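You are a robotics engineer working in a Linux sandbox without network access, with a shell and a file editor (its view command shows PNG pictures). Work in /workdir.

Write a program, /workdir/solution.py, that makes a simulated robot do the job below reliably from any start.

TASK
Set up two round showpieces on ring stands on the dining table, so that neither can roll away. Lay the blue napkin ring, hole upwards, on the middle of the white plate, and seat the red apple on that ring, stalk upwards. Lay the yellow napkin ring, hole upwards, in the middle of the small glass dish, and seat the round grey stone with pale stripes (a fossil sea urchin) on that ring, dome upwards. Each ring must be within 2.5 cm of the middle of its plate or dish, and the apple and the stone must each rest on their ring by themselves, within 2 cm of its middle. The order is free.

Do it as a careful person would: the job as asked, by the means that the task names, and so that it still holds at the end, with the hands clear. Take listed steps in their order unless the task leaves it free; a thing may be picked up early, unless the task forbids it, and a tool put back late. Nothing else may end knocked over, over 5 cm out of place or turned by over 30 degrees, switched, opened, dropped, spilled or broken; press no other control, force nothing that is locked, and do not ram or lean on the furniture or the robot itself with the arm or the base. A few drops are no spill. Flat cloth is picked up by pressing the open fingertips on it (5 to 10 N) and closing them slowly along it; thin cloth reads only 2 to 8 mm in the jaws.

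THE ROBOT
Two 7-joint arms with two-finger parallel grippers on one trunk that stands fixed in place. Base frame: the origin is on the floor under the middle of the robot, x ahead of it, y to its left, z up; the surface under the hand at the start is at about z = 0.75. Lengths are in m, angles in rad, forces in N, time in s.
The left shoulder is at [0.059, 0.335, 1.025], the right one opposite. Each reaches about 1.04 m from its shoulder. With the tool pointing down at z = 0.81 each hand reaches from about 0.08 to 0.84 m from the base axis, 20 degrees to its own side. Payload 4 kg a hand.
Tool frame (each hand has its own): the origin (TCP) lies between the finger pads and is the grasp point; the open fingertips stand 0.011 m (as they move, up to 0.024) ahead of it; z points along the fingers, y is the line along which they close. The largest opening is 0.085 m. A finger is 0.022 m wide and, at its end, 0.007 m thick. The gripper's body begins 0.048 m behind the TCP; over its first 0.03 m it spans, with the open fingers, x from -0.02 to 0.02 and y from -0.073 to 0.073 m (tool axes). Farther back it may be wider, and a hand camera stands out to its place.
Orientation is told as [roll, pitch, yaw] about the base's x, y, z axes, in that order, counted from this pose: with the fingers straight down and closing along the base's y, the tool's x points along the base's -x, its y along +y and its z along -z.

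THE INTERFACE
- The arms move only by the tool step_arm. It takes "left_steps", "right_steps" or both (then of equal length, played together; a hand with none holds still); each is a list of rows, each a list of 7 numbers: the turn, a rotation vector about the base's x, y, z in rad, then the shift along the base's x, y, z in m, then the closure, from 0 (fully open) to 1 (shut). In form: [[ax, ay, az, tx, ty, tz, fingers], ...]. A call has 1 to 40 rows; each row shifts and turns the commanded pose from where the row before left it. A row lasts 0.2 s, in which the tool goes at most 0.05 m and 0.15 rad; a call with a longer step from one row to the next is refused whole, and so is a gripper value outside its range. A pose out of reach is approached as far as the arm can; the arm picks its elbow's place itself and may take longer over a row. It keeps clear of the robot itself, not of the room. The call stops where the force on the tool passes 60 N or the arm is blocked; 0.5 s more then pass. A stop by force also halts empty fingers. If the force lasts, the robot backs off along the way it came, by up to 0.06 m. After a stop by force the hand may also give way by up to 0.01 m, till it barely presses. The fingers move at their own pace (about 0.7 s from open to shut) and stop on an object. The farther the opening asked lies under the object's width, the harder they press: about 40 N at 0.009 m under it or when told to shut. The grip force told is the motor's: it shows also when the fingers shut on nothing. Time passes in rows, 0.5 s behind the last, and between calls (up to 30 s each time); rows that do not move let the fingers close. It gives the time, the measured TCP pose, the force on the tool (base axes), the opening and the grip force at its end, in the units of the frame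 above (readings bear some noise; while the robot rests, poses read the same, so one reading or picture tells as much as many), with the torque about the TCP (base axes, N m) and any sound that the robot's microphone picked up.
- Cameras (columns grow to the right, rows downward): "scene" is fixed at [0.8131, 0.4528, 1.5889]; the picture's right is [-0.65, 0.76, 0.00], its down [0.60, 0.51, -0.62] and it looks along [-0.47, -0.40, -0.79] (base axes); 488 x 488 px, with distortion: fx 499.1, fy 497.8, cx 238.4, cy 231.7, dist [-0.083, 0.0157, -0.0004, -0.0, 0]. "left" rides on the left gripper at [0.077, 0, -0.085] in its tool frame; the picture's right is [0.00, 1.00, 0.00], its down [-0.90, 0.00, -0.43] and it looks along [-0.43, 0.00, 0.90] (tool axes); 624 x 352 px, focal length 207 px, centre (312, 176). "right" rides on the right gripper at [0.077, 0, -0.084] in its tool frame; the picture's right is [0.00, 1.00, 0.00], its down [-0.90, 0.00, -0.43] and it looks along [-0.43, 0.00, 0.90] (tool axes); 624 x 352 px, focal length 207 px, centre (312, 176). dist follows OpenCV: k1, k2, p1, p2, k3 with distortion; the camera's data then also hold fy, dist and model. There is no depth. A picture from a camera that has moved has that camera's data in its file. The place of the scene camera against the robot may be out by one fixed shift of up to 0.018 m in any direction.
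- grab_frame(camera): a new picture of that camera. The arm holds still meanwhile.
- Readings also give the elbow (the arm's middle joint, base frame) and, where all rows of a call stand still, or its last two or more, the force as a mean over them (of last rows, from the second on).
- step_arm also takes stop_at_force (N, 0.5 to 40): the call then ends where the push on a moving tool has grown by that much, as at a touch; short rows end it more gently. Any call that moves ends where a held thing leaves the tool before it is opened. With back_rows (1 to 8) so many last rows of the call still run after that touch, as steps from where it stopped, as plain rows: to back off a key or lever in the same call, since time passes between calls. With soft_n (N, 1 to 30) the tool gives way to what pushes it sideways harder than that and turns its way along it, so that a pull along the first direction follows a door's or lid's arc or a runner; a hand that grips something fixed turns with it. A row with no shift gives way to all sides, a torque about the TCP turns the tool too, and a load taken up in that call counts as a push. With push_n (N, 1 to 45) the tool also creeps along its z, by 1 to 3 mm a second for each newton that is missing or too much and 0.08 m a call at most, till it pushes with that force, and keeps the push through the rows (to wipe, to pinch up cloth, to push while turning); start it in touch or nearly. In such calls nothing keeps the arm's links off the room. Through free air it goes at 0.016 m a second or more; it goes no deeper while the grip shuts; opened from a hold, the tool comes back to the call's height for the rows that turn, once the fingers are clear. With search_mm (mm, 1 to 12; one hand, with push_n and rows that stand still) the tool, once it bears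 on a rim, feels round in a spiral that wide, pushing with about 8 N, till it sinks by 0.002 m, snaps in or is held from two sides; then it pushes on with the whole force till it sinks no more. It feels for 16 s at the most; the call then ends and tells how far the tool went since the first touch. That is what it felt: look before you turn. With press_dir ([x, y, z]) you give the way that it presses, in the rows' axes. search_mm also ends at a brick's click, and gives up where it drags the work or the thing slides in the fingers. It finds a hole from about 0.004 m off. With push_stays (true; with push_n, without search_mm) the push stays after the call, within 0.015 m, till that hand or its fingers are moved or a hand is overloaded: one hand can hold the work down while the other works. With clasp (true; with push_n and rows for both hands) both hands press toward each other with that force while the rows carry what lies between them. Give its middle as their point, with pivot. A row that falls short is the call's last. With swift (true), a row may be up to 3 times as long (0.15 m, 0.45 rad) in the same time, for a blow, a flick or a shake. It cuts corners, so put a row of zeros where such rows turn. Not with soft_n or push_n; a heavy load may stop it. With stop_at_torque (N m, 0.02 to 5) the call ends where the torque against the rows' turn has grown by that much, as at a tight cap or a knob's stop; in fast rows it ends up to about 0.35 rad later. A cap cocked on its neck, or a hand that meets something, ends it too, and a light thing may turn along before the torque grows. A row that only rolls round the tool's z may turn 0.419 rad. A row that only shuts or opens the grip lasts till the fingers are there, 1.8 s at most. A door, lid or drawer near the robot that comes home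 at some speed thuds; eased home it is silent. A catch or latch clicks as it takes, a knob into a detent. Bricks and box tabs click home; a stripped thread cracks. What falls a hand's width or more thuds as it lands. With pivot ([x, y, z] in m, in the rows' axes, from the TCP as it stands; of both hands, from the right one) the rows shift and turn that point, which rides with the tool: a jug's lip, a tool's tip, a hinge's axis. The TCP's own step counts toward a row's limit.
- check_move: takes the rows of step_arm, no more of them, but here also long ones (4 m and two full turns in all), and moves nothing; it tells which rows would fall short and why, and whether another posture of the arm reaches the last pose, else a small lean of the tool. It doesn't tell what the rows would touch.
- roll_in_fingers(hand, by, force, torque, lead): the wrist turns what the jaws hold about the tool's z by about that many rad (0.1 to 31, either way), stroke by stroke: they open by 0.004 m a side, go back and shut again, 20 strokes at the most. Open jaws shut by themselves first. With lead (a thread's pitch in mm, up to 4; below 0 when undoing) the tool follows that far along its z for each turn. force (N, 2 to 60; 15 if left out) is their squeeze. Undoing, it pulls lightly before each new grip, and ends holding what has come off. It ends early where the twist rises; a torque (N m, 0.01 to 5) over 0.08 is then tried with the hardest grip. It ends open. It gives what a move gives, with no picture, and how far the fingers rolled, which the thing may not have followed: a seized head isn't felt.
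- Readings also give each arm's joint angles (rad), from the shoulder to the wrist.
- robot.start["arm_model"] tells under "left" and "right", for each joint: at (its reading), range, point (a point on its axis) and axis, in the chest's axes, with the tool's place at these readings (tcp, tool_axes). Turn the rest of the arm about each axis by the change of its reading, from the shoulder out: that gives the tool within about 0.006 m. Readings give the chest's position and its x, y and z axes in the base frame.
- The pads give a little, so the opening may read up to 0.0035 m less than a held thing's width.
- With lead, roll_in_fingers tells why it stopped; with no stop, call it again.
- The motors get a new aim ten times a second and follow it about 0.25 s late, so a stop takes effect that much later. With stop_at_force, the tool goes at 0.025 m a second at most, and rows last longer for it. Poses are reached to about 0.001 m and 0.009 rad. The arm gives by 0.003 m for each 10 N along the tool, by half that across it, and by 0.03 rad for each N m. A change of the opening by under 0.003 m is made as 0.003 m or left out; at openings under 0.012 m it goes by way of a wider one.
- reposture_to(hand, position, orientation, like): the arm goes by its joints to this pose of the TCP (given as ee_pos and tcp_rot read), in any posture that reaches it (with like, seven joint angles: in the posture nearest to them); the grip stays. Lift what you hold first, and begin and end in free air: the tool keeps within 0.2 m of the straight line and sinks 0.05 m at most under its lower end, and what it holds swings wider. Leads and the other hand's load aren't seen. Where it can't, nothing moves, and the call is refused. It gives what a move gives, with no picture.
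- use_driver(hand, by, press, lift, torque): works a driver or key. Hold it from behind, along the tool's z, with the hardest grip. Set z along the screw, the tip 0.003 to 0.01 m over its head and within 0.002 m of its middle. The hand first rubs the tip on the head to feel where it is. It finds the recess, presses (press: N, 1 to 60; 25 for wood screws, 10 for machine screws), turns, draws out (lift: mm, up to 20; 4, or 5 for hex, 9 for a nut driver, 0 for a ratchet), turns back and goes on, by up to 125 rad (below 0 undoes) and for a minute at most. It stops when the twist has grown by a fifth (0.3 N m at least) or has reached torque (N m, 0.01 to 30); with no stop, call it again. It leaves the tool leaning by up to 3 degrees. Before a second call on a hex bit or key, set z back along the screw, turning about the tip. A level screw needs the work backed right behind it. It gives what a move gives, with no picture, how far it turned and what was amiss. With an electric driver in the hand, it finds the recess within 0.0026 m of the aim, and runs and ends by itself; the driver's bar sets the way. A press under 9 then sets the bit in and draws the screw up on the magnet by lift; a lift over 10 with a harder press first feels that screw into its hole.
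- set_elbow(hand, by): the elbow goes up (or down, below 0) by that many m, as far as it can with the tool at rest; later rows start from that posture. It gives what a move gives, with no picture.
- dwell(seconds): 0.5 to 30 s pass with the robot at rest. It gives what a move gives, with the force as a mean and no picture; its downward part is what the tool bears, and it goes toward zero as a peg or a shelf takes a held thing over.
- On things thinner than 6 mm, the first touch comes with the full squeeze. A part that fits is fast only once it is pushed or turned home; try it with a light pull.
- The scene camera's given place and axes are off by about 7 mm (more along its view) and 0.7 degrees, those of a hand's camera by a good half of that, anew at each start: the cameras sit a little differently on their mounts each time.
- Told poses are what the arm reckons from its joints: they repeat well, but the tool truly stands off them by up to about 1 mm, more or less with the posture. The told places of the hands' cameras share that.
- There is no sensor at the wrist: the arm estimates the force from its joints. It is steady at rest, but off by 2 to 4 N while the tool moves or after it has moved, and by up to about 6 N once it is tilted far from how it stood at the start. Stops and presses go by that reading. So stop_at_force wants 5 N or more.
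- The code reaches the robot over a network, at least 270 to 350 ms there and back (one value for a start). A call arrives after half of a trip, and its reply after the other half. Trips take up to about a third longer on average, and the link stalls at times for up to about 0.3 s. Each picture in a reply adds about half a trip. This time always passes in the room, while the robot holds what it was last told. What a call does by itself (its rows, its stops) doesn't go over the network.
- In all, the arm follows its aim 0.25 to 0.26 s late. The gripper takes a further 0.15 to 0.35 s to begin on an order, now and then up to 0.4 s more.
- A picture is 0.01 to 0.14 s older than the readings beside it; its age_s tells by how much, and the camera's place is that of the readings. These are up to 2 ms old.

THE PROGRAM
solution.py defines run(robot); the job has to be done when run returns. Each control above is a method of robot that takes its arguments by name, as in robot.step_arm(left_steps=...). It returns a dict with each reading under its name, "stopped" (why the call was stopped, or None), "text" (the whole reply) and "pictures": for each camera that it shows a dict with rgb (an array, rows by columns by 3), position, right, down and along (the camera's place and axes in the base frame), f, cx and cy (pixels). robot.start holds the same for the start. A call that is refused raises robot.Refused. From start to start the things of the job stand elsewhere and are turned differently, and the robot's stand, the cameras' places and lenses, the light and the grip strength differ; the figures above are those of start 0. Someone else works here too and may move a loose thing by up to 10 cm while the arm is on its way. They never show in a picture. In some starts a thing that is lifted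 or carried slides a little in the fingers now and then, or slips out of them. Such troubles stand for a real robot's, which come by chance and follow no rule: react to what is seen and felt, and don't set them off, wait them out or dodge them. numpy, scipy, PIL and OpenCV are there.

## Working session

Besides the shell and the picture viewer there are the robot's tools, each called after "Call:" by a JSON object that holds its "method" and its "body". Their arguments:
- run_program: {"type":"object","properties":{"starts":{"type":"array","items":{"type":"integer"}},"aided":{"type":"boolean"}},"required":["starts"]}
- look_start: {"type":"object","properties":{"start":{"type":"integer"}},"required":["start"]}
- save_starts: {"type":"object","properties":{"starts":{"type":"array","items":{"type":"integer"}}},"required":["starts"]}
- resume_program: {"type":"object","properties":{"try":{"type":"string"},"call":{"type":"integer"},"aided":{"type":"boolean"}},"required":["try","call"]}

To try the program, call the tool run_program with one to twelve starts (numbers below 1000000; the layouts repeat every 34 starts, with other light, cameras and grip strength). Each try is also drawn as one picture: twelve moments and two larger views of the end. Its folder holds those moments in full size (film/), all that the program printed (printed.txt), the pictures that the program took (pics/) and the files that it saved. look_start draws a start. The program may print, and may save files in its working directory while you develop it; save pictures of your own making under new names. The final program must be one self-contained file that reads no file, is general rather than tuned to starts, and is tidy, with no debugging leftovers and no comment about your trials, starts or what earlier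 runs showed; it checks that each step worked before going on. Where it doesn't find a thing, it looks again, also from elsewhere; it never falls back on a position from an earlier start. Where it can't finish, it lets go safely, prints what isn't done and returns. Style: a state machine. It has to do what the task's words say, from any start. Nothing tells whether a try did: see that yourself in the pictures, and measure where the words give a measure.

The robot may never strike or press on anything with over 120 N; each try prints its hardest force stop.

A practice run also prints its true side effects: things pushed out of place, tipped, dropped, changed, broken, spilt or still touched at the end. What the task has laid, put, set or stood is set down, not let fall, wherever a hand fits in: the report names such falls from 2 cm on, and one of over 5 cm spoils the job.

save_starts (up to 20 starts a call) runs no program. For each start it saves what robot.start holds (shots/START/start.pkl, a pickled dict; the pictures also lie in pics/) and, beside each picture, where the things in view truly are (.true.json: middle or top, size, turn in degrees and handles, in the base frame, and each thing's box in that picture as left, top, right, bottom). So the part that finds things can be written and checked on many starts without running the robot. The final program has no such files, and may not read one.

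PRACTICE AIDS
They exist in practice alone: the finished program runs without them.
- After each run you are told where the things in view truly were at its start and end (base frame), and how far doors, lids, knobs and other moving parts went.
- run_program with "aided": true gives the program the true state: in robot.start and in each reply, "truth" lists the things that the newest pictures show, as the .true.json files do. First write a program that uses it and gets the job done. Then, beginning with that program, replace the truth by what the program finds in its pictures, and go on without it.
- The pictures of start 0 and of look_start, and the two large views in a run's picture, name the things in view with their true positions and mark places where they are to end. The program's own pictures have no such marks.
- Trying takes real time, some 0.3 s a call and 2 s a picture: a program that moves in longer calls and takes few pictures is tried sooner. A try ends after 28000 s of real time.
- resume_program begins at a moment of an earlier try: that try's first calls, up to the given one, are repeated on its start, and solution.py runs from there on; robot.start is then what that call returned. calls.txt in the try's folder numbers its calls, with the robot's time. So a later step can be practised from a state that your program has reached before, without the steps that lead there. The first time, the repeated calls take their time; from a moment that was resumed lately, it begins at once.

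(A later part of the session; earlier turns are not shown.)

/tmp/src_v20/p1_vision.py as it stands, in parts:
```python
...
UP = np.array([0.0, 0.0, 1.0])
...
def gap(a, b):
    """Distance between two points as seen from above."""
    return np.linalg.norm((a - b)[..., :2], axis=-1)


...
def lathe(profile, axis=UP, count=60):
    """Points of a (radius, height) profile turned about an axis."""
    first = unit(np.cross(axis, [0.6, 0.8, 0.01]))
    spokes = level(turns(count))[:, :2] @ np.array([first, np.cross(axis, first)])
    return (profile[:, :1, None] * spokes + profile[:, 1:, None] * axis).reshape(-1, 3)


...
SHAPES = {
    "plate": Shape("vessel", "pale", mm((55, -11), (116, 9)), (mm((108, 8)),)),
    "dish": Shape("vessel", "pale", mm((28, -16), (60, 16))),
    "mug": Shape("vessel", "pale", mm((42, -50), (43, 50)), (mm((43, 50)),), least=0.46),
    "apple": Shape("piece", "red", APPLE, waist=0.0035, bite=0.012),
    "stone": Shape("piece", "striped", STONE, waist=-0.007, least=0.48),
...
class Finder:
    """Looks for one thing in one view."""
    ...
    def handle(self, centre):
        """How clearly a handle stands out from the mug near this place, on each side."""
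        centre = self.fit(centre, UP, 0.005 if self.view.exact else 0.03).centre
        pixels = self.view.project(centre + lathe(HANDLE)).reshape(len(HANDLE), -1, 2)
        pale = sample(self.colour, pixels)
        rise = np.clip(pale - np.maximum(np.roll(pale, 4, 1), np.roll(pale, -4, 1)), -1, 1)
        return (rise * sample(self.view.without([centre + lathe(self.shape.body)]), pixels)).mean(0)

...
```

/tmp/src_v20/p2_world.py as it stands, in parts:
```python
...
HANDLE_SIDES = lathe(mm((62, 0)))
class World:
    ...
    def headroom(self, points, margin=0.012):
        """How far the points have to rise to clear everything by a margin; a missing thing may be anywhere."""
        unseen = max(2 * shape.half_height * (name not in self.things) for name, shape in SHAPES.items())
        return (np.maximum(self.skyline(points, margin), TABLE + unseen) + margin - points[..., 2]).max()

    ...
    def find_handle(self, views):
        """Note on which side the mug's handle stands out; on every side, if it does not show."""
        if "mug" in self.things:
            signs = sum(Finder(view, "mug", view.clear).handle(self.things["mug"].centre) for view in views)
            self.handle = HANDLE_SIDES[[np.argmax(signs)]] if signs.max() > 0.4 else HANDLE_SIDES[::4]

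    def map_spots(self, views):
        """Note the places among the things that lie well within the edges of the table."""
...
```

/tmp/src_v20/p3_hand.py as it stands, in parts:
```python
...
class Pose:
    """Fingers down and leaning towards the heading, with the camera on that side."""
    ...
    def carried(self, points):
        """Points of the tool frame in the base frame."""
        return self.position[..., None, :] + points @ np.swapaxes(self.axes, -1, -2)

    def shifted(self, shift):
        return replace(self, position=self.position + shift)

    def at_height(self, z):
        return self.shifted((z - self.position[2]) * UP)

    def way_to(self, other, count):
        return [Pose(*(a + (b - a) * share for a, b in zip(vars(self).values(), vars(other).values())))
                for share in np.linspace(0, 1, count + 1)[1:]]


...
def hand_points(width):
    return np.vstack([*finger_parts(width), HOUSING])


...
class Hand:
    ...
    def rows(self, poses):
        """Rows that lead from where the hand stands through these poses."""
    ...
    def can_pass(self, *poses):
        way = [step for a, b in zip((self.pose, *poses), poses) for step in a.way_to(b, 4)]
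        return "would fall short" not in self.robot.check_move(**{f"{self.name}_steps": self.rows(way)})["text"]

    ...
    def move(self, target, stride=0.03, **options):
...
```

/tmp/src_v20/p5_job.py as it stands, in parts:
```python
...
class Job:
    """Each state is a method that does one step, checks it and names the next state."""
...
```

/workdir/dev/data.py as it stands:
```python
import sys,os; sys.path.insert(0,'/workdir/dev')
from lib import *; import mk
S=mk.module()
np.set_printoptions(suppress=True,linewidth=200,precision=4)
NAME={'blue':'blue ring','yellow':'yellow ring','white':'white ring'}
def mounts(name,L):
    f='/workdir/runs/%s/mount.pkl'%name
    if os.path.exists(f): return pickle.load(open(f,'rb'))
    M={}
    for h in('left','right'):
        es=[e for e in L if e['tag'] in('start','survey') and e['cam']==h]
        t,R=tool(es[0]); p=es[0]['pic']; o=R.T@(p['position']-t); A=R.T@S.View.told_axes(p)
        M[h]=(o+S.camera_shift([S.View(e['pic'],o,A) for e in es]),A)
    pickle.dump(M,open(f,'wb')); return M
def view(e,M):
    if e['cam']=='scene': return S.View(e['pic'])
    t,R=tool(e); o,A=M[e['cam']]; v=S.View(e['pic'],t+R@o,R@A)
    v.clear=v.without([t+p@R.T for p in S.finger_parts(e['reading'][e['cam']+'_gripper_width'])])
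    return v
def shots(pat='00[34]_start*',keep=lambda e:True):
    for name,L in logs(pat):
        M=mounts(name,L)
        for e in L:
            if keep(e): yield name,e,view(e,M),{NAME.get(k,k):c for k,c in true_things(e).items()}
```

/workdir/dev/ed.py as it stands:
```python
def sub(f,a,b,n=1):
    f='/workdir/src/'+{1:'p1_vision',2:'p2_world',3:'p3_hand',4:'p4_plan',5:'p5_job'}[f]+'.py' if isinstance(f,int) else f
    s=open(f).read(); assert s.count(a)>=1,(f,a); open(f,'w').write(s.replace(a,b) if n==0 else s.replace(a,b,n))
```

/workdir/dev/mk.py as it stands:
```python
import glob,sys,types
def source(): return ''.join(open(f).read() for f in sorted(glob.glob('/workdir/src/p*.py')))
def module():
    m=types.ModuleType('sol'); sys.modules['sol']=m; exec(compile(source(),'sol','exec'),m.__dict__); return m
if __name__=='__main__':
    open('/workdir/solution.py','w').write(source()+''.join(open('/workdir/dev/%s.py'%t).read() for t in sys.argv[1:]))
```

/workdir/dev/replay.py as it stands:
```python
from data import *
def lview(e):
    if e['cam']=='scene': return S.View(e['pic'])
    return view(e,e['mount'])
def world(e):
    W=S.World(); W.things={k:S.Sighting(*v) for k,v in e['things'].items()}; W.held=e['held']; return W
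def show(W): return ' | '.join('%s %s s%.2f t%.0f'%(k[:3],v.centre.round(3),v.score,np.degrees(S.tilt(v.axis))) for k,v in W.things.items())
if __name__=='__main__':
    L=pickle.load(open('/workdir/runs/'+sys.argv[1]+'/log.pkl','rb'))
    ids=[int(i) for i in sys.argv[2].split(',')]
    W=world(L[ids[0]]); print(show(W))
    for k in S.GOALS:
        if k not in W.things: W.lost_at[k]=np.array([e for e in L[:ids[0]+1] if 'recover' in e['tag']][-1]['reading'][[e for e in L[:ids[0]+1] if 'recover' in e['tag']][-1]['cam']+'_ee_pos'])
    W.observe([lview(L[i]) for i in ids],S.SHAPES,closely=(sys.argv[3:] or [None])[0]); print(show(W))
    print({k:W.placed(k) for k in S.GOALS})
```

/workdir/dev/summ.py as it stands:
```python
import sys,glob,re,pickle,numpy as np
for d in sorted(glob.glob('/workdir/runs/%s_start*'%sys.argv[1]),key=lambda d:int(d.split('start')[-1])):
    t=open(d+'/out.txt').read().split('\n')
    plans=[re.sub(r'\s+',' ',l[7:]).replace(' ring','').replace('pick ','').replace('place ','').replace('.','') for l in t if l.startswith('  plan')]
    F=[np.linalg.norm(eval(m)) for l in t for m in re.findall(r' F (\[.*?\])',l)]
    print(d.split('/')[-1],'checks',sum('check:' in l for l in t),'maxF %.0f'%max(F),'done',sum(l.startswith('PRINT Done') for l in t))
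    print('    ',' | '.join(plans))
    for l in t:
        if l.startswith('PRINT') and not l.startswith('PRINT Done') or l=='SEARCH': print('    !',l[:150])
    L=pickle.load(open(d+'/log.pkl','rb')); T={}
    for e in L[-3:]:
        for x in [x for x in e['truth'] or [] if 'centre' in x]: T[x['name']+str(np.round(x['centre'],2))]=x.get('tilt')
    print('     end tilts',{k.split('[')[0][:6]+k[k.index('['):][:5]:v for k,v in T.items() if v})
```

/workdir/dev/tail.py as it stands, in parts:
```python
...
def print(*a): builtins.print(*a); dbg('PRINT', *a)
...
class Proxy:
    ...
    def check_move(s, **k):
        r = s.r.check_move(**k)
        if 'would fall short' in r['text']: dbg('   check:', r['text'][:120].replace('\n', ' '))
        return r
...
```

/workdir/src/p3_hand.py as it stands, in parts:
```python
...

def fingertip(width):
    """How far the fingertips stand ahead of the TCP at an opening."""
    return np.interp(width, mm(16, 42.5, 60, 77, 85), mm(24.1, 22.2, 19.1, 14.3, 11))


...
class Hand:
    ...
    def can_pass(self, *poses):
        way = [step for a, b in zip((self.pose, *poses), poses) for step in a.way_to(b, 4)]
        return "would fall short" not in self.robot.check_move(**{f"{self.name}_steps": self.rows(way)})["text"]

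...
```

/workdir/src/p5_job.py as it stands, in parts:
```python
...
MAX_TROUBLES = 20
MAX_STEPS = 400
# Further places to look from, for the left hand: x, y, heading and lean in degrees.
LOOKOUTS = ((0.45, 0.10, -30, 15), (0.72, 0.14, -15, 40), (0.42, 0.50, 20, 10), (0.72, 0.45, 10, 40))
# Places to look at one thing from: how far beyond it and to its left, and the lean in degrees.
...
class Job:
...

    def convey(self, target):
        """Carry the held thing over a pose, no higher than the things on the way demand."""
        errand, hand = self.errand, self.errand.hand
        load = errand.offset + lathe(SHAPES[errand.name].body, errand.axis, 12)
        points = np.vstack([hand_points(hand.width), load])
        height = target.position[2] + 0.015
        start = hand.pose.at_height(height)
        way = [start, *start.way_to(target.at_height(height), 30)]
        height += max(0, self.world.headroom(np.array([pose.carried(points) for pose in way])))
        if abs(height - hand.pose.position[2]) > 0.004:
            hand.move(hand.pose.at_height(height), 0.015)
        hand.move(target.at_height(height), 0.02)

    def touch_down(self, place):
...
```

```bash
cd /workdir/dev; python3 - <<'E'
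from ed import sub
sub(5,'''    def convey(self, target):
        """Carry the held thing over a pose, no higher than the things on the way demand."""
        errand, hand = self.errand, self.errand.hand
        load = errand.offset + lathe(SHAPES[errand.name].body, errand.axis, 12)
        points = np.vstack([hand_points(hand.width), load])
        height = target.position[2] + 0.015
        start = hand.pose.at_height(height)
        way = [start, *start.way_to(target.at_height(height), 30)]
        height += max(0, self.world.headroom(np.array([pose.carried(points) for pose in way])))
        if abs(height - hand.pose.position[2]) > 0.004:
            hand.move(hand.pose.at_height(height), 0.015)
        hand.move(target.at_height(height), 0.02)
''','''    def route(self, *stops):
        """Level poses from here over these, just so high that the hand and a sagging load clear everything."""
        errand, hand = self.errand, self.errand.hand
        stops = [pose.at_height(stops[-1].position[2] + 0.015) for pose in (hand.pose, *stops)]
        way = [stops[0], *way_through(stops, 30)]
        load = errand.offset + lathe(SHAPES[errand.name].body, errand.axis, 12)
        gripper = hand_points(hand.width)
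        points = np.vstack([part for pose in way for part in (pose.carried(gripper), pose.carried(load) - SAG * UP)])
        rise = max(0, self.world.headroom(points))
        return [pose.shifted(rise * UP) for pose in stops]

    def convey(self, target):
        """Carry the held thing over a pose; round a tall thing rather than high over it."""
        hand, spots = self.errand.hand, self.world.spots
        route = self.route(target)
        if route[0].position[2] > target.position[2] + 0.07:
            halfway = hand.pose.way_to(target, 2)[0]
            nearest = np.argsort(gap(spots, hand.pose.position) + gap(spots, target.position))[:16]
            detours = [self.route(replace(halfway, position=spot), target) for spot in spots[nearest]]
            lower = (poses for poses in detours if poses[0].position[2] < route[0].position[2] - 0.03)
            route = next((poses for poses in lower if hand.can_pass(*poses)), route)
        for pose in route:
            hand.move(pose, 0.02)
''')
sub(5,'''MAX_STEPS = 400
''','''MAX_STEPS = 400
SAG = 0.012         # allowance for a load that slides down in the fingers
''')
sub(3,'''def fingertip(width):''','''def way_through(poses, count):
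    """So many steps from each of these poses to the next."""
    return [step for a, b in zip(poses, poses[1:]) for step in a.way_to(b, count)]


def fingertip(width):''')
sub(3,'''        way = [step for a, b in zip((self.pose, *poses), poses) for step in a.way_to(b, 4)]
        return "would fall short" not in self.robot.check_move(**{f"{self.name}_steps": self.rows(way)})["text"]''','''        rows = self.rows(way_through((self.pose, *poses), 4))
        return "would fall short" not in self.robot.check_move(**{f"{self.name}_steps": rows})["text"]''')
E
cat > t_route.py <<'E'
from replay import *
import time,types
from dataclasses import replace
L=pickle.load(open('/workdir/runs/023_start84/log.pkl','rb'))
W=world(L[8]); W.map_spots([lview(L[i]) for i in (5,6,7)]); W.find_handle([lview(L[i]) for i in (5,6,7)])
print(show(W),len(W.spots))
J=S.Job.__new__(S.Job); J.world=W; W.held='blue ring'
for x,y in [(0.45,-0.3),(0.5,-0.3),(0.53,-0.3),(0.55,-0.3),(0.5,-0.24),(0.48,-0.22),(0.52,-0.37),(0.68,-0.25),(0.68,-0.14)]:
    P=W.things['plate'].centre; moves=[]
    hand=types.SimpleNamespace(pose=S.Pose(np.array([x,y,0.779]),0.2,0.17),width=0.045,can_pass=lambda *p:True,move=lambda p,s:moves.append(p.position.round(3)))
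    J.errand=types.SimpleNamespace(hand=hand,name='blue ring',offset=np.array([0,0,0.0157]),axis=S.UP@hand.pose.axes)
    tgt=S.Pose(np.array([P[0],P[1],0.784]),0.68,0.17)
    t=time.time(); J.convey(tgt); print(x,y,'direct %.3f'%J.route(tgt)[0].position[2],moves[1:],'%.2fs'%(time.time()-t))
E
python3 t_route.py
```

```text
pla [ 0.454 -0.01   0.761] s0.85 t0 | dis [0.638 0.131 0.766] s0.85 t0 | mug [ 0.552 -0.159  0.8  ] s0.60 t0 | app [0.639 0.129 0.786] s0.88 t0 | sto [ 0.671 -0.017  0.764] s0.77 t0 | blu [ 0.448 -0.298  0.763] s0.86 t0 | yel [0.408 0.321 0.763] s0.83 t0 | whi [ 0.599 -0.349  0.763] s0.86 t0 82
0.45 -0.3 direct 0.824 [array([ 0.454, -0.01 ,  0.824])] 0.01s
0.5 -0.3 direct 0.902 [array([ 0.46 , -0.26 ,  0.824]), array([ 0.454, -0.01 ,  0.824])] 0.19s
0.53 -0.3 direct 0.902 [array([ 0.46 , -0.26 ,  0.824]), array([ 0.454, -0.01 ,  0.824])] 0.19s
0.55 -0.3 direct 0.902 [array([ 0.46 , -0.26 ,  0.824]), array([ 0.454, -0.01 ,  0.824])] 0.20s
0.5 -0.24 direct 0.902 [array([ 0.46 , -0.26 ,  0.824]), array([ 0.454, -0.01 ,  0.824])] 0.21s
0.48 -0.22 direct 0.898 [array([ 0.46 , -0.26 ,  0.824]), array([ 0.454, -0.01 ,  0.824])] 0.21s
0.52 -0.37 direct 0.902 [array([ 0.46 , -0.26 ,  0.824]), array([ 0.454, -0.01 ,  0.824])] 0.19s
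0.68 -0.25 direct 0.902 [array([ 0.66 , -0.1  ,  0.833]), array([ 0.454, -0.01 ,  0.833])] 0.19s
0.68 -0.14 direct 0.867 [array([ 0.66 , -0.1  ,  0.833]), array([ 0.454, -0.01 ,  0.833])] 0.19s
```

```bash
cd /workdir; cp -r src /tmp/src_v21; python3 dev/mk.py tail
```

```text
(no output)
```

Call:
{"method": "run_program", "body": {"starts": [23,84,29,46,57,91,125,118], "aided": true}}

```text
start 23: the program ran to its end; ended at 149 s after 90 calls; force stops 0; side effects: none; picture: runs/027_start23/film.png
truly, at the start (base frame, m): napkin ring middle [0.45, -0.25, 0.763], turned 90.0 degrees; table plate top [0.455, 0.04, 0.755], turned 90.0 degrees; apple middle [0.64, 0.18, 0.787], turned 90.0 degrees; napkin ring middle [0.485, 0.381, 0.763], turned 86.0 degrees; table dish top [0.64, 0.18, 0.754], turned 90.0 degrees; fossil sea urchin middle [0.67, 0.03, 0.763], turned 90.0 degrees; glass dish middle [0.64, 0.18, 0.766], turned 90.0 degrees; dinner plate middle [0.455, 0.04, 0.761], turned 90.0 degrees; chequered mug middle [0.556, -0.127, 0.8], turned -70.0 degrees; napkin ring middle [0.6, -0.3, 0.763], turned 90.0 degrees
truly, at the end (base frame, m): napkin ring middle [0.455, 0.039, 0.768], turned 111.0 degrees; table plate top [0.455, 0.04, 0.755], turned 90.0 degrees; apple middle [0.456, 0.041, 0.814], turned 105.0 degrees; napkin ring middle [0.642, 0.18, 0.767], turned 52.0 degrees; table dish top [0.64, 0.18, 0.754], turned 90.0 degrees; fossil sea urchin middle [0.642, 0.181, 0.793], turned 102.0 degrees; napkin ring middle [0.6, -0.3, 0.763], turned 90.0 degrees; chequered mug middle [0.556, -0.127, 0.8], turned -70.0 degrees; glass dish middle [0.64, 0.18, 0.766], turned 90.0 degrees; dinner plate middle [0.455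, 0.04, 0.761], turned 90.0 degrees
Done: the blue ring stands on the plate.
Done: the apple stands on the blue ring.
Done: the yellow ring stands on the dish.
Done: the stone stands on the yellow ring.

start 84: the program ran to its end; ended at 177 s after 109 calls; force stops 0; side effects: none; picture: runs/027_start84/film.png
truly, at the start (base frame, m): napkin ring middle [0.45, -0.3, 0.763], turned 90.0 degrees; table plate top [0.455, -0.01, 0.755], turned 90.0 degrees; apple middle [0.64, 0.13, 0.787], turned 90.0 degrees; napkin ring middle [0.41, 0.321, 0.763], turned -140.0 degrees; table dish top [0.64, 0.13, 0.754], turned 90.0 degrees; fossil sea urchin middle [0.67, -0.02, 0.763], turned 90.0 degrees; glass dish middle [0.64, 0.13, 0.766], turned 90.0 degrees; chequered mug middle [0.556, -0.177, 0.8], turned -70.0 degrees; dinner plate middle [0.455, -0.01, 0.761], turned 90.0 degrees; napkin ring middle [0.6, -0.35, 0.763], turned 90.0 degrees
truly, at the end (base frame, m): napkin ring middle [0.455, -0.011, 0.768], turned 117.0 degrees; table plate top [0.455, -0.01, 0.755], turned 90.0 degrees; apple middle [0.456, -0.01, 0.814], turned 92.0 degrees; napkin ring middle [0.64, 0.13, 0.767], turned -158.0 degrees; table dish top [0.64, 0.13, 0.754], turned 90.0 degrees; fossil sea urchin middle [0.64, 0.13, 0.793], turned 100.0 degrees; chequered mug middle [0.556, -0.177, 0.8], turned -70.0 degrees; napkin ring middle [0.6, -0.35, 0.763], turned 90.0 degrees; glass dish middle [0.64, 0.13, 0.766], turned 90.0 degrees; dinner plate middle [0.455, -0.01, 0.761], turned 90.0 degrees
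Done: the blue ring stands on the plate.
Done: the apple stands on the blue ring.
Done: the yellow ring stands on the dish.
Done: the stone stands on the yellow ring.

start 29: the program ran to its end; ended at 288 s after 154 calls; force stops 0; side effects: none; picture: runs/027_start29/film.png
truly, at the start (base frame, m): napkin ring middle [0.45, -0.25, 0.763], turned 90.0 degrees; table plate top [0.455, 0.04, 0.755], turned 90.0 degrees; apple middle [0.64, 0.18, 0.787], turned 90.0 degrees; napkin ring middle [0.471, 0.333, 0.763], turned -150.0 degrees; table dish top [0.64, 0.18, 0.754], turned 90.0 degrees; fossil sea urchin middle [0.67, 0.03, 0.763], turned 90.0 degrees; chequered mug middle [0.556, -0.127, 0.8], turned -70.0 degrees; napkin ring middle [0.6, -0.3, 0.763], turned 90.0 degrees; dinner plate middle [0.455, 0.04, 0.761], turned 90.0 degrees; glass dish middle [0.64, 0.18, 0.766], turned 90.0 degrees
truly, at the end (base frame, m): napkin ring middle [0.454, 0.039, 0.768], turned 86.0 degrees; table plate top [0.454, 0.04, 0.755], turned 91.0 degrees; apple middle [0.455, 0.038, 0.814], turned 92.0 degrees; napkin ring middle [0.641, 0.179, 0.767], turned -166.0 degrees; table dish top [0.64, 0.18, 0.754], turned 90.0 degrees; fossil sea urchin middle [0.641, 0.18, 0.793], turned 101.0 degrees; dinner plate middle [0.454, 0.04, 0.761], turned 91.0 degrees; chequered mug middle [0.556, -0.127, 0.8], turned -70.0 degrees; napkin ring middle [0.6, -0.3, 0.763], turned 90.0 degrees; dining chair middle [0.442, -0.03, 0.404], turned 92.0 degrees; glass dish middle [0.64, 0.18, 0.766], turned 90.0 degrees
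CARRY: nothing is left between the fingers
Done: the blue ring stands on the plate.
Done: the apple stands on the blue ring.
Done: the yellow ring stands on the dish.
Done: the stone stands on the yellow ring.

start 46: the program ran to its end; ended at 157 s after 90 calls; force stops 0; side effects: none; picture: runs/027_start46/film.png
truly, at the start (base frame, m): napkin ring middle [0.6, -0.35, 0.763], turned 90.0 degrees; table plate top [0.605, -0.06, 0.755], turned 90.0 degrees; apple middle [0.79, 0.08, 0.787], turned 90.0 degrees; napkin ring middle [0.613, 0.306, 0.763], turned 83.0 degrees; table dish top [0.79, 0.08, 0.754], turned 90.0 degrees; fossil sea urchin middle [0.82, -0.07, 0.763], turned 90.0 degrees; chequered mug middle [0.706, -0.227, 0.8], turned -70.0 degrees; dinner plate middle [0.605, -0.06, 0.761], turned 90.0 degrees; napkin ring middle [0.75, -0.4, 0.763], turned 90.0 degrees; glass dish middle [0.79, 0.08, 0.766], turned 90.0 degrees
truly, at the end (base frame, m): napkin ring middle [0.605, -0.06, 0.768], turned 118.0 degrees; table plate top [0.605, -0.06, 0.755], turned 90.0 degrees; apple middle [0.605, -0.057, 0.814], turned 74.0 degrees; napkin ring middle [0.791, 0.079, 0.767], turned 66.0 degrees; table dish top [0.79, 0.08, 0.754], turned 90.0 degrees; fossil sea urchin middle [0.79, 0.079, 0.793], turned 99.0 degrees; chequered mug middle [0.706, -0.227, 0.8], turned -70.0 degrees; dinner plate middle [0.605, -0.06, 0.761], turned 90.0 degrees; napkin ring middle [0.75, -0.4, 0.763], turned 90.0 degrees; glass dish middle [0.79, 0.08, 0.766], turned 90.0 degrees
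Done: the blue ring stands on the plate.
Done: the apple stands on the blue ring.
Done: the yellow ring stands on the dish.
Done: the stone stands on the yellow ring.

start 57: the program ran to its end; ended at 192 s after 124 calls; force stops 0; side effects: none; picture: runs/027_start57/film.png
truly, at the start (base frame, m): napkin ring middle [0.45, -0.25, 0.763], turned 90.0 degrees; table plate top [0.455, 0.04, 0.755], turned 90.0 degrees; apple middle [0.64, 0.18, 0.787], turned 90.0 degrees; napkin ring middle [0.485, 0.381, 0.763], turned 86.0 degrees; table dish top [0.64, 0.18, 0.754], turned 90.0 degrees; fossil sea urchin middle [0.67, 0.03, 0.763], turned 90.0 degrees; chequered mug middle [0.556, -0.127, 0.8], turned -70.0 degrees; glass dish middle [0.64, 0.18, 0.766], turned 90.0 degrees; dinner plate middle [0.455, 0.04, 0.761], turned 90.0 degrees; napkin ring middle [0.6, -0.3, 0.763], turned 90.0 degrees
truly, at the end (base frame, m): napkin ring middle [0.456, 0.04, 0.768], turned 105.0 degrees; table plate top [0.455, 0.04, 0.755], turned 90.0 degrees; apple middle [0.456, 0.041, 0.814], turned 105.0 degrees; napkin ring middle [0.641, 0.18, 0.767], turned 60.0 degrees; table dish top [0.64, 0.18, 0.754], turned 90.0 degrees; fossil sea urchin middle [0.643, 0.18, 0.793], turned 124.0 degrees; napkin ring middle [0.6, -0.3, 0.763], turned 90.0 degrees; chequered mug middle [0.556, -0.127, 0.8], turned -70.0 degrees; glass dish middle [0.64, 0.18, 0.766], turned 90.0 degrees; dinner plate middle [0.455, 0.04, 0.761], turned 90.0 degrees
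CARRY: nothing is left between the fingers
CARRY: nothing is left between the fingers
Done: the blue ring stands on the plate.
Done: the apple stands on the blue ring.
Done: the yellow ring stands on the dish.
Done: the stone stands on the yellow ring.

start 91: the program ran to its end; ended at 152 s after 90 calls; force stops 0; side effects: none; picture: runs/027_start91/film.png
truly, at the start (base frame, m): napkin ring middle [0.45, -0.25, 0.763], turned 90.0 degrees; table plate top [0.455, 0.04, 0.755], turned 90.0 degrees; apple middle [0.64, 0.18, 0.787], turned 90.0 degrees; napkin ring middle [0.485, 0.381, 0.763], turned 86.0 degrees; table dish top [0.64, 0.18, 0.754], turned 90.0 degrees; fossil sea urchin middle [0.67, 0.03, 0.763], turned 90.0 degrees; glass dish middle [0.64, 0.18, 0.766], turned 90.0 degrees; chequered mug middle [0.556, -0.127, 0.8], turned -70.0 degrees; dinner plate middle [0.455, 0.04, 0.761], turned 90.0 degrees; napkin ring middle [0.6, -0.3, 0.763], turned 90.0 degrees
truly, at the end (base frame, m): napkin ring middle [0.454, 0.04, 0.768], turned 109.0 degrees; table plate top [0.455, 0.04, 0.755], turned 90.0 degrees; apple middle [0.455, 0.04, 0.814], turned 104.0 degrees; napkin ring middle [0.641, 0.181, 0.767], turned 65.0 degrees; table dish top [0.64, 0.18, 0.754], turned 90.0 degrees; fossil sea urchin middle [0.64, 0.182, 0.793], turned 102.0 degrees; napkin ring middle [0.6, -0.3, 0.763], turned 90.0 degrees; chequered mug middle [0.556, -0.127, 0.8], turned -70.0 degrees; glass dish middle [0.64, 0.18, 0.766], turned 90.0 degrees; dinner plate middle [0.455, 0.04, 0.761], turned 90.0 degrees
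Done: the blue ring stands on the plate.
Done: the apple stands on the blue ring.
Done: the yellow ring stands on the dish.
Done: the stone stands on the yellow ring.

start 125: the program ran to its end; ended at 192 s after 119 calls; force stops 0; side effects: none; picture: runs/027_start125/film.png
truly, at the start (base frame, m): napkin ring middle [0.45, -0.25, 0.763], turned 90.0 degrees; table plate top [0.455, 0.04, 0.755], turned 90.0 degrees; apple middle [0.64, 0.18, 0.787], turned 90.0 degrees; napkin ring middle [0.485, 0.381, 0.763], turned 86.0 degrees; table dish top [0.64, 0.18, 0.754], turned 90.0 degrees; fossil sea urchin middle [0.67, 0.03, 0.763], turned 90.0 degrees; chequered mug middle [0.556, -0.127, 0.8], turned -70.0 degrees; napkin ring middle [0.6, -0.3, 0.763], turned 90.0 degrees; dinner plate middle [0.455, 0.04, 0.761], turned 90.0 degrees; glass dish middle [0.64, 0.18, 0.766], turned 90.0 degrees
truly, at the end (base frame, m): napkin ring middle [0.456, 0.04, 0.768], turned 112.0 degrees; table plate top [0.455, 0.04, 0.755], turned 90.0 degrees; apple middle [0.454, 0.042, 0.814], turned 102.0 degrees; napkin ring middle [0.641, 0.18, 0.767], turned 6.0 degrees; table dish top [0.64, 0.181, 0.754], turned 90.0 degrees; fossil sea urchin middle [0.642, 0.179, 0.793], turned -95.0 degrees; napkin ring middle [0.6, -0.3, 0.763], turned 90.0 degrees; chequered mug middle [0.556, -0.127, 0.8], turned -70.0 degrees; glass dish middle [0.64, 0.181, 0.766], turned 90.0 degrees; dinner plate middle [0.455, 0.04, 0.761], turned 90.0 degrees
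CARRY: nothing is left between the fingers
CARRY: nothing is left between the fingers
Done: the blue ring stands on the plate.
Done: the apple stands on the blue ring.
Done: the yellow ring stands on the dish.
Done: the stone stands on the yellow ring.

start 118: the program ran to its end; ended at 153 s after 90 calls; force stops 0; side effects: none; picture: runs/027_start118/film.png
truly, at the start (base frame, m): napkin ring middle [0.45, -0.3, 0.763], turned 90.0 degrees; table plate top [0.455, -0.01, 0.755], turned 90.0 degrees; apple middle [0.64, 0.13, 0.787], turned 90.0 degrees; napkin ring middle [0.41, 0.321, 0.763], turned -140.0 degrees; table dish top [0.64, 0.13, 0.754], turned 90.0 degrees; fossil sea urchin middle [0.67, -0.02, 0.763], turned 90.0 degrees; glass dish middle [0.64, 0.13, 0.766], turned 90.0 degrees; dinner plate middle [0.455, -0.01, 0.761], turned 90.0 degrees; chequered mug middle [0.556, -0.177, 0.8], turned -70.0 degrees; napkin ring middle [0.6, -0.35, 0.763], turned 90.0 degrees
truly, at the end (base frame, m): napkin ring middle [0.456, -0.011, 0.768], turned 124.0 degrees; table plate top [0.455, -0.01, 0.755], turned 90.0 degrees; apple middle [0.456, -0.012, 0.814], turned 93.0 degrees; napkin ring middle [0.641, 0.13, 0.767], turned -167.0 degrees; table dish top [0.64, 0.13, 0.754], turned 90.0 degrees; fossil sea urchin middle [0.64, 0.131, 0.793], turned 100.0 degrees; chequered mug middle [0.556, -0.177, 0.8], turned -70.0 degrees; napkin ring middle [0.6, -0.35, 0.763], turned 90.0 degrees; glass dish middle [0.64, 0.13, 0.766], turned 90.0 degrees; dinner plate middle [0.455, -0.01, 0.761], turned 90.0 degrees
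Done: the blue ring stands on the plate.
Done: the apple stands on the blue ring.
Done: the yellow ring stands on the dish.
Done: the stone stands on the yellow ring.
```

```bash
cd /workdir; python3 dev/summ.py 027 | cut -c1-200; for k in 23 29 57 125 84; do echo == $k; grep -E "in hand|PRINT CARRY|^CARRY" -A0 runs/027_start$k/out.txt | grep -v "^--" | grep -v "^CARRY" | sed -E 's/ +/ /g' | cut -c1-48 | tr '\n' ';'; echo; done; grep -B3 "PRINT CARRY" runs/027_*/out.txt | cut -c1-160
```

```text
027_start23 checks 0 maxF 4 done 4
     blue -> plate right [12 10] [43 10] | apple -> blue left [-51 5] [-37 5] | yellow -> dish left [6 0] [-15 0] | stone -> yellow left [-26 15] [-15 15]
     end tilts {}
027_start29 checks 1 maxF 6 done 4
     blue -> plate right [13 10] [43 10] | blue -> [ 046 -026 075] right [-20 55] [-37 -30] | blue -> plate right [-14 10] [43 10] | apple -> blue left [-39 5] [-37 5] | yellow -> dish left [-0 0] [-1
    ! PRINT CARRY: nothing is left between the fingers
    ! PRINT  #16 inspected n4 1.4s blue:[ 0.485 -0.108  0.771] s0.76 t88 e[0 2 0]/90 [-0.87  0.5   0.03]
    ! PRINT reposture right [-0.733, 0.482, -1.236, 1.854, -2.281, -0.85, 2.274] [0.086, 0.216, -0.054, 1.873, 0.108, 0.625, -0.211] None
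    ! PRINT reposture left [-0.798, 0.661, -1.485, 1.852, 1.077, 1.038, -1.037] [0.272, 0.215, 0.166, 1.873, 0.026, 0.628, -0.14] None
    ! PRINT  #58 inspected n5 0.2s apple:[0.455 0.038 0.814] s0.77 t0 e[0 0 0]/0 [0. 0. 1.]
     end tilts {'napkin[0.45': 180}
027_start46 checks 0 maxF 4 done 4
     blue -> plate right [-1 10] [27 10] | apple -> blue left [-19 20] [-36 20] | yellow -> dish left [-3 15] [-19 15] | stone -> yellow left [-28 35] [-19 35]
     end tilts {}
027_start57 checks 0 maxF 3 done 4
     blue -> plate right [13 10] [43 10] | blue -> plate right [17 10] [43 10] | apple -> blue left [-51 5] [-36 5] | yellow -> dish left [6 0] [-15 0] | stone -> yellow left [-27 15] [-15 15] | stone
    ! PRINT CARRY: nothing is left between the fingers
    ! PRINT CARRY: nothing is left between the fingers
     end tilts {}
027_start84 checks 1 maxF 3 done 4
     blue -> plate right [ 5 10] [39 10] | blue -> plate right [15 10] [39 10] | apple -> blue left [-44 0] [-41 0] | yellow -> dish left [-2 0] [-19 0] | stone -> yellow left [-30 15] [-19 15]
    ! PRINT  #13 inspected n4 2.7s blue:[ 0.4   -0.244  0.765] s0.85 t0 e[-1  2  2]/0 [0. 0. 1.]
     end tilts {}
027_start91 checks 0 maxF 3 done 4
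     blue -> plate right [13 10] [44 10] | apple -> blue left [-51 5] [-37 5] | yellow -> dish left [6 0] [-15 0] | stone -> yellow left [-26 15] [-15 15]
     end tilts {}
027_start118 checks 0 maxF 4 done 4
     blue -> plate right [ 5 10] [39 10] | apple -> blue left [-44 5] [-41 5] | yellow -> dish left [-3 0] [-19 0] | stone -> yellow left [-30 15] [-19 15]
     end tilts {}
027_start125 checks 0 maxF 4 done 4
     blue -> plate right [13 10] [43 10] | apple -> blue left [-51 5] [-37 5] | yellow -> dish left [6 0] [-15 0] | yellow -> dish left [30 0] [-15 0] | stone -> yellow left [-27 15] [-15 15] | stone 
    ! PRINT CARRY: nothing is left between the fingers
    ! PRINT CARRY: nothing is left between the fingers
     end tilts {}
== 23
 #11 in hand [ 0.1 -0.1 15.8] blue:[ 0.451 -0.24; #12 in hand [ 2.7 0. 25.8] blue:[0.461 0.039 0.; #13 in hand [ 2.7 0. 25.8] blue:[0.456 0.041 0.; #18 in hand [0.4 0. 7.8] apple:[0.641 0.18 0.78; #19 in hand [0.7 0.4 7.8] apple:[0.456 0.038 0.; #20 in hand [0.7 0.4 7.8] apple:[0.457 0.04 0.8; #25 in hand [-0. -0.2 16.3] yellow:[0.485 0.381; #26 in hand [ 1.7 0.1 17.5] yellow:[0.643 0.179; #27 in hand [ 1.7 0.1 17.5] yellow:[0.641 0.181; #32 in hand [-0.7 -0.5 13.6] stone:[0.67 0.032 ; #33 in hand [-0. 0.3 13.8] stone:[0.643 0.179 0; #34 in hand [-0. 0.3 13.8] stone:[0.643 0.182 0;
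== 29
 #11 in hand [ 0. -0.2 15.9] blue:[ 0.45 -0.249 ;PRINT CARRY: nothing is left between the fingers; #19 in hand [-0. -0.7 14.4] blue:[ 0.485 -0.109; #20 in hand [-0. -0.7 14.4] blue:[ 0.461 -0.26 ; #21 in hand [-0. -0.7 14.4] blue:[ 0.46 -0.26 0; #26 in hand [-0.1 0.1 16. ] blue:[ 0.46 -0.261 ; #27 in hand [-0.1 -0.6 16. ] blue:[0.456 0.038 ; #28 in hand [-1. -0.6 17.2] blue:[0.453 0.039 0; #33 in hand [-1.2 0.9 8.2] apple:[0.639 0.179 0; #34 in hand [-2.3 -0.2 9.3] apple:[0.453 0.042 ; #35 in hand [-2.7 0.1 9.3] apple:[0.453 0.039 0; #40 in hand [-0.1 0. 16. ] yellow:[0.471 0.332 ; #41 in hand [-0.1 0. 16. ] yellow:[0.64 0.179 0; #42 in hand [-0.1 0. 16. ] yellow:[0.64 0.179 0; #47 in hand [-0.3 -0. 13.1] stone:[0.669 0.03 0; #48 in hand [-0.3 -0. 13.1] stone:[0.641 0.179 ; #49 in hand [-0.3 -0. 13.1] stone:[0.64 0.179 0;
== 57
 #13 in hand [ 0.2 -0. 15.6] blue:[ 0.372 -0.24 ; #14 in hand [-0.3 -0.4 16.8] blue:[0.457 0.04 0; #15 in hand [-0.3 -0.4 16.8] blue:[0.456 0.041 ; #20 in hand [-1.1 0.1 7.8] apple:[0.641 0.179 0; #21 in hand [-1.1 0.1 7.8] apple:[0.457 0.041 0; #22 in hand [-2.1 0.1 9. ] apple:[0.455 0.041 0; #27 in hand [-0. 0.3 15.3] yellow:[0.485 0.381 ; #28 in hand [-0.6 -0.1 15.3] yellow:[0.641 0.18; #29 in hand [-0.6 -0.1 15.3] yellow:[0.642 0.18; #34 in hand [-1.5 -0.5 14. ] stone:[0.67 0.031 ;PRINT CARRY: nothing is left between the fingers; #39 in hand [-0.4 0.4 11.4] stone:[0.638 0.044 ;PRINT CARRY: nothing is left between the fingers; #44 in hand [-0.6 0.2 13.9] stone:[0.636 0.029 ; #45 in hand [-0.1 0.1 14. ] stone:[0.643 0.181 ; #46 in hand [-0.6 0.2 13.9] stone:[0.643 0.18 0;
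== 125
 #11 in hand [-0.4 -0.2 16.4] blue:[ 0.45 -0.25 ; #12 in hand [-0.4 -0.2 16.4] blue:[0.457 0.035 ; #13 in hand [-0.4 -0.2 16.4] blue:[0.455 0.04 0; #18 in hand [0.2 0.2 7.1] apple:[0.641 0.179 0.; #19 in hand [-0.8 0.2 10.8] apple:[0.454 0.041 ; #20 in hand [-0.8 0.2 10.8] apple:[0.456 0.041 ; #25 in hand [-0.4 0.5 14.9] yellow:[0.485 0.381;PRINT CARRY: nothing is left between the fingers; #30 in hand [-1. 0.1 16.9] yellow:[0.486 0.381 ; #31 in hand [ 0.6 0.2 16.9] yellow:[0.642 0.178; #32 in hand [ 0.6 0.2 16.9] yellow:[0.641 0.179; #37 in hand [ 0.4 0.7 12.6] stone:[0.67 0.029 0;PRINT CARRY: nothing is left between the fingers; #42 in hand [-1.1 -0.2 14.2] stone:[0.756 0.043; #43 in hand [-2.1 -0.7 15.4] stone:[0.641 0.179; #44 in hand [-2.1 -0.7 15.4] stone:[0.642 0.179;
== 84
 #17 in hand [ 0.1 -0.2 14.9] blue:[ 0.401 -0.24; #18 in hand [ 0.4 -0.6 14.9] blue:[ 0.454 -0.00; #19 in hand [ 0.4 -0.6 14.9] blue:[ 0.455 -0.01; #24 in hand [0. 1.2 7.3] apple:[0.639 0.13 0.78; #25 in hand [0. 1.2 7.3] apple:[ 0.455 -0.01 0.; #26 in hand [-0.5 0.2 8.4] apple:[ 0.455 -0.01 ; #31 in hand [-0.5 -0.1 16. ] yellow:[0.41 0.321; #32 in hand [-0.5 -0.1 16. ] yellow:[0.641 0.13; #33 in hand [-0.5 -0.1 16. ] yellow:[0.639 0.13; #38 in hand [ 0.1 -0.1 13.1] stone:[ 0.67 -0.01; #39 in hand [ 0.1 -0.1 13.1] stone:[0.639 0.13 ; #40 in hand [ 0.1 -0.1 13.1] stone:[0.64 0.131 ;
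runs/027_start125/out.txt-  #25 in hand [-0.4  0.5 14.9] yellow:[0.485 0.381 0.763] s0.87 t0 e[ 0 -1  0]/0
runs/027_start125/out.txt-CARRY
runs/027_start125/out.txt-    99.9 l n3 [0.4855 0.3812 0.8346] err [-0.1 -0.4  0.6] F [1.4, -0.9, 1.8] w 0.0424 0.3 
runs/027_start125/out.txt:PRINT CARRY: nothing is left between the fingers
--
runs/027_start125/out.txt-CARRY
runs/027_start125/out.txt-   147.1 l n3 [0.6668 0.0316 0.8322] err [-0.3  0.2  0.5] F [0.3, -1.7, 0.3] w 0.0412 41.9 
runs/027_start125/out.txt-   149.2 l n8 [0.6425 0.1578 0.8315] err [  4.4 -22.6  -0.2] F [0.5, -1.2, 2.2] w 0.0288 0.0 stopped in row 7 (left hand): the held th
runs/027_start125/out.txt:PRINT CARRY: nothing is left between the fingers
--
runs/027_start29/out.txt-  #11 in hand [ 0.  -0.2 15.9] blue:[ 0.45  -0.249  0.763] s0.83 t0 e[0 0 0]/0
runs/027_start29/out.txt-CARRY
runs/027_start29/out.txt-    36.8 r n7 [ 0.4472 -0.2495  0.882 ] err [ -0.3  -0.1 -20.7] F [-2.1, -0.2, -0.5] w 0.0333 0.1 stopped in row 6 (right hand): the he
runs/027_start29/out.txt:PRINT CARRY: nothing is left between the fingers
--
runs/027_start57/out.txt-  #34 in hand [-1.5 -0.5 14. ] stone:[0.67  0.031 0.764] s0.72 t0 e[ 0  1 -1]/0
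runs/027_start57/out.txt-CARRY
runs/027_start57/out.txt-   134.4 l n3 [0.6686 0.0314 0.8336] err [0.7 0.1 0.1] F [0.4, 0.7, 0.3] w 0.0281 0.0 stopped in row 3 (left hand): the held thing left
runs/027_start57/out.txt:PRINT CARRY: nothing is left between the fingers
--
runs/027_start57/out.txt-  #39 in hand [-0.4  0.4 11.4] stone:[0.638 0.044 0.765] s0.69 t0 e[0 0 1]/2
runs/027_start57/out.txt-CARRY
runs/027_start57/out.txt-   152.3 l n3 [0.6348 0.0437 0.8309] err [-0.2 -0.9  0.2] F [0.1, 0.6, -1.2] w 0.0419 0.3 
runs/027_start57/out.txt:PRINT CARRY: nothing is left between the fingers
```

```bash
cd /workdir; sed -n 1,32p runs/027_start29/out.txt | cut -c1-420; cd dev; python3 - <<'E'
from replay import *
L=pickle.load(open('/workdir/runs/027_start29/log.pkl','rb'))
W=world(L[8]); V=[lview(L[i]) for i in (5,6,7)]; W.map_spots(V); W.find_handle(V); print(len(W.spots),W.handle)
print([S.Finder(v,'mug',v.clear).handle(W.things['mug'].centre).max().round(2) for v in V], [S.Finder(v,'mug',v.clear).handle(W.things['mug'].centre).argmax() for v in V])
print(W.spots[S.gap(W.spots,np.array([0.45,-0.2,0]))<0.15][:,:2].round(2).tolist())
cv2.imwrite('m1.png',np.hstack([cv2.resize(L[i]['pic']['rgb'][...,::-1],(w,352)) for i,w in ((6,624),(7,352))]))
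E
```

```text
SURVEY
     6.1 l n27 [0.5492 0.2809 0.9992] err [-0.8  0.9 -0.8] F [-0.5, 0.7, 0.3] w 0.0851 0.0 
    12.5 r n27 [ 0.5501 -0.2807  0.999 ] err [ 0.1 -0.7 -1. ] F [0.4, 1.1, -0.4] w 0.0851 0.0 
  #7 obs 3.6s plate:[0.456 0.038 0.761] s0.84 t0 e[ 1 -2  0]/0 | dish:[0.64  0.18  0.766] s0.88 t0 e[0 0 0]/0 | mug:[ 0.551 -0.117  0.8  ] s0.72 t0 | apple:[0.641 0.178 0.786] s0.87 t0 e[ 1 -2 -1]/0 | stone:[0.671 0.028 0.764] s0.69 t0 e[ 1 -2  0]/0 | blue:[ 0.449 -0.248  0.763] s0.84 t0 e[-1  2  0]/0 | yellow:[0.47  0.332 0.763] s0.87 t0 e[-1 -1  0]/0 | white:[ 0.6   -0.298  0.763] s0.87 t0 e[0 2 0]/0
CHOOSE
    23.1 l n9 [0.4497 0.4999 1.0502] err [-0.3 -0.1  0.2] F [-0.1, -0.7, 1.2] w 0.0851 0.2 
  plan blue ring -> plate right pick [13. 10.] place [43. 10.]
APPROACH
    25.5 r n6 [ 0.4461 -0.248   0.8959] err [-0.5  0.3  0.9] F [0.0, 0.0, 0.1] w 0.0633 0.0 
  #8 obs 0.9s blue:[ 0.45  -0.249  0.763] s0.85 t0 e[0 1 0]/0
    28.9 r n5 [ 0.4474 -0.2496  0.8101] err [ 0.1  0.2 -0.7] F [-0.3, 0.8, 0.6] w 0.0633 0.0 
  #9 obs 0.0s blue:[ 0.45  -0.249  0.763] s0.86 t0 e[0 1 0]/0
    31.7 r n7 [ 0.4475 -0.2495  0.7783] err [-0.1  0.3  0.1] F [-1.4, 0.1, 0.8] w 0.0633 0.1 
  #10 obs 0.0s blue:[ 0.45  -0.25   0.763] s0.85 t0 e[0 0 0]/0
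GRASP
    33.9 r n1 [ 0.4475 -0.2494  0.7786] err [0.  0.1 0.3] F [-0.6, 0.6, -0.5] w 0.0448 31.6 
  #11 in hand [ 0.  -0.2 15.9] blue:[ 0.45  -0.249  0.763] s0.83 t0 e[0 0 0]/0
CARRY
    36.8 r n7 [ 0.4472 -0.2495  0.882 ] err [ -0.3  -0.1 -20.7] F [-2.1, -0.2, -0.5] w 0.0333 0.1 stopped in row 6 (right hand): the held thing left the tool; the commanded pose is now the measured one
PRINT CARRY: nothing is left between the fingers
RECOVER
    38.4 r n1 [ 0.4473 -0.2497  0.8819] err [ 0.1 -0.2 -0.1] F [-1.3, 0.3, -1.5] w 0.0633 0.0 
    39.5 r n1 [ 0.447  -0.2503  0.8947] err [-0.3 -0.6 -0.3] F [-0.1, -0.4, -1.0] w 0.0633 0.1 
  #12 obs 2.9s blue:[ 0.483 -0.11   0.775] s0.56 t50 e[-2  0  4]/90
CHOOSE
INSPECT
    45.2 r n5 [ 0.4562 -0.1234  0.8954] err [-0.1  0.2  0.4] F [-0.9, 0.3, 0.3] w 0.0851 0.0 
    48.0 r n5 [ 0.5713 -0.0626  0.8945] err [ 0.2  0.1 -0.5] F [0.3, -0.1, -0.9] w 0.0851 0.1 
    51.5 r n8 [0.3723 0.0348 0.8957] err [ 0.4 -0.6  0.7] F [0.7, -0.4, -0.7] w 0.0851 0.0 
   check: right hand would fall short: row 4 (row 4: joint 4 at its end (1 is at the shoulder); short by 0.019 m and 0.017 rad; no
    56.1 r n12 [ 0.5405 -0.2839  0.8952] err [-0.1 -1.3  0.2] F [-0.5, 0.8, -0.8] w 0.0851 0.1 
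PRINT  #16 inspected n4 1.4s blue:[ 0.485 -0.108  0.771] s0.76 t88 e[0 2 0]/90 [-0.87  0.5   0.03]
68 [[-0.0496  0.0372  0.    ]
 [-0.0604  0.0138  0.    ]
 [-0.0608 -0.012   0.    ]
 [-0.0507 -0.0357  0.    ]
 [-0.0318 -0.0532  0.    ]
 [-0.0074 -0.0616  0.    ]
 [ 0.0183 -0.0592  0.    ]
 [ 0.0408 -0.0467  0.    ]
 [ 0.0563 -0.0261  0.    ]
 [ 0.062  -0.0009  0.    ]
 [ 0.057   0.0244  0.    ]
 [ 0.0422  0.0454  0.    ]
 [ 0.0201  0.0587  0.    ]
 [-0.0055  0.0618  0.    ]
 [-0.0302  0.0542  0.    ]]
[np.float32(0.01), np.float32(0.43), np.float32(0.0)] [np.int64(9), np.int64(24), np.int64(12)]
[[0.42, -0.3], [0.46, -0.3], [0.42, -0.26], [0.46, -0.26], [0.42, -0.22], [0.46, -0.22]]
```

View /workdir/dev/m1.png

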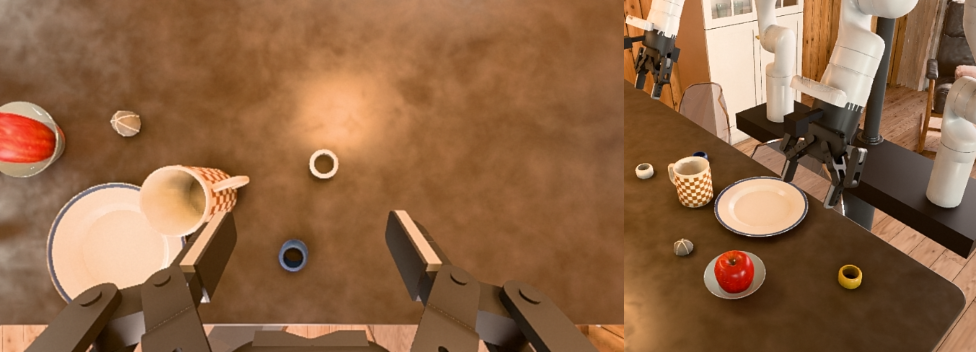

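```bash
cd /workdir/dev; cat > t_handle.py <<'E'
from replay import *
import glob
out=[]; seen=set()
for d in sorted(glob.glob('/workdir/runs/01[1-9]_*')+glob.glob('/workdir/runs/02[023457]_*'))[::-1]:
    k=int(d.split('start')[1])
    if k in seen: continue
    try: L=pickle.load(open(d+'/log.pkl','rb'))
    except Exception: continue
    if len(L)<9 or 'mount' not in L[5] or 'mug' not in L[8]['things']: continue
    seen.add(k); W=world(L[8]); V=[lview(L[i]) for i in (5,6,7)]
    out.append((k,np.array([S.Finder(v,'mug',v.clear).handle(W.things['mug'].centre) for v in V])))
pickle.dump(out,open('/tmp/handle.pkl','wb'))
E
python3 t_handle.py; python3 - <<'E'
import sys; sys.path.insert(0,'/workdir/dev')
from replay import *
O=pickle.load(open('/tmp/handle.pkl','rb'))
ang=np.degrees(np.arctan2(S.HANDLE_SIDES[:,1],S.HANDLE_SIDES[:,0])); off=np.abs((ang+70+180)%360-180)
for name,f in dict(sum=lambda s:s.sum(0),pos=lambda s:np.maximum(s,0).sum(0),mx=lambda s:s.max(0),right=lambda s:s[1]).items():
    R=np.array([(f(s)[off<20].max(),f(s)[off>=20].max(),off[f(s).argmax()]) for k,s in O])
    print(name,len(R),'true',np.sort(R[:,0])[:6].round(2),'false',np.sort(R[:,1])[-5:].round(2),'margin',np.sort(R[:,0]-R[:,1])[:4].round(2),'off',R[:,2].max().round())
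E
```

```text
sum 79 true [-0.25  0.23  0.29  0.57  0.57  0.6 ] false [0.47 0.47 0.53 0.55 0.57] margin [-0.29  0.16  0.3   0.33] off 177.0
pos 79 true [0.21 0.43 0.6  0.62 0.64 0.66] false [0.54 0.55 0.62 0.67 0.83] margin [-0.63  0.19  0.3   0.31] off 27.0
mx 79 true [0.21 0.37 0.43 0.51 0.52 0.58] false [0.49 0.54 0.54 0.67 0.83] margin [-0.63  0.09  0.11  0.19] off 27.0
right 79 true [-0.11  0.32  0.43  0.51  0.52  0.58] false [0.31 0.31 0.31 0.34 0.83] margin [-0.94  0.05  0.28  0.28] off 27.0
```

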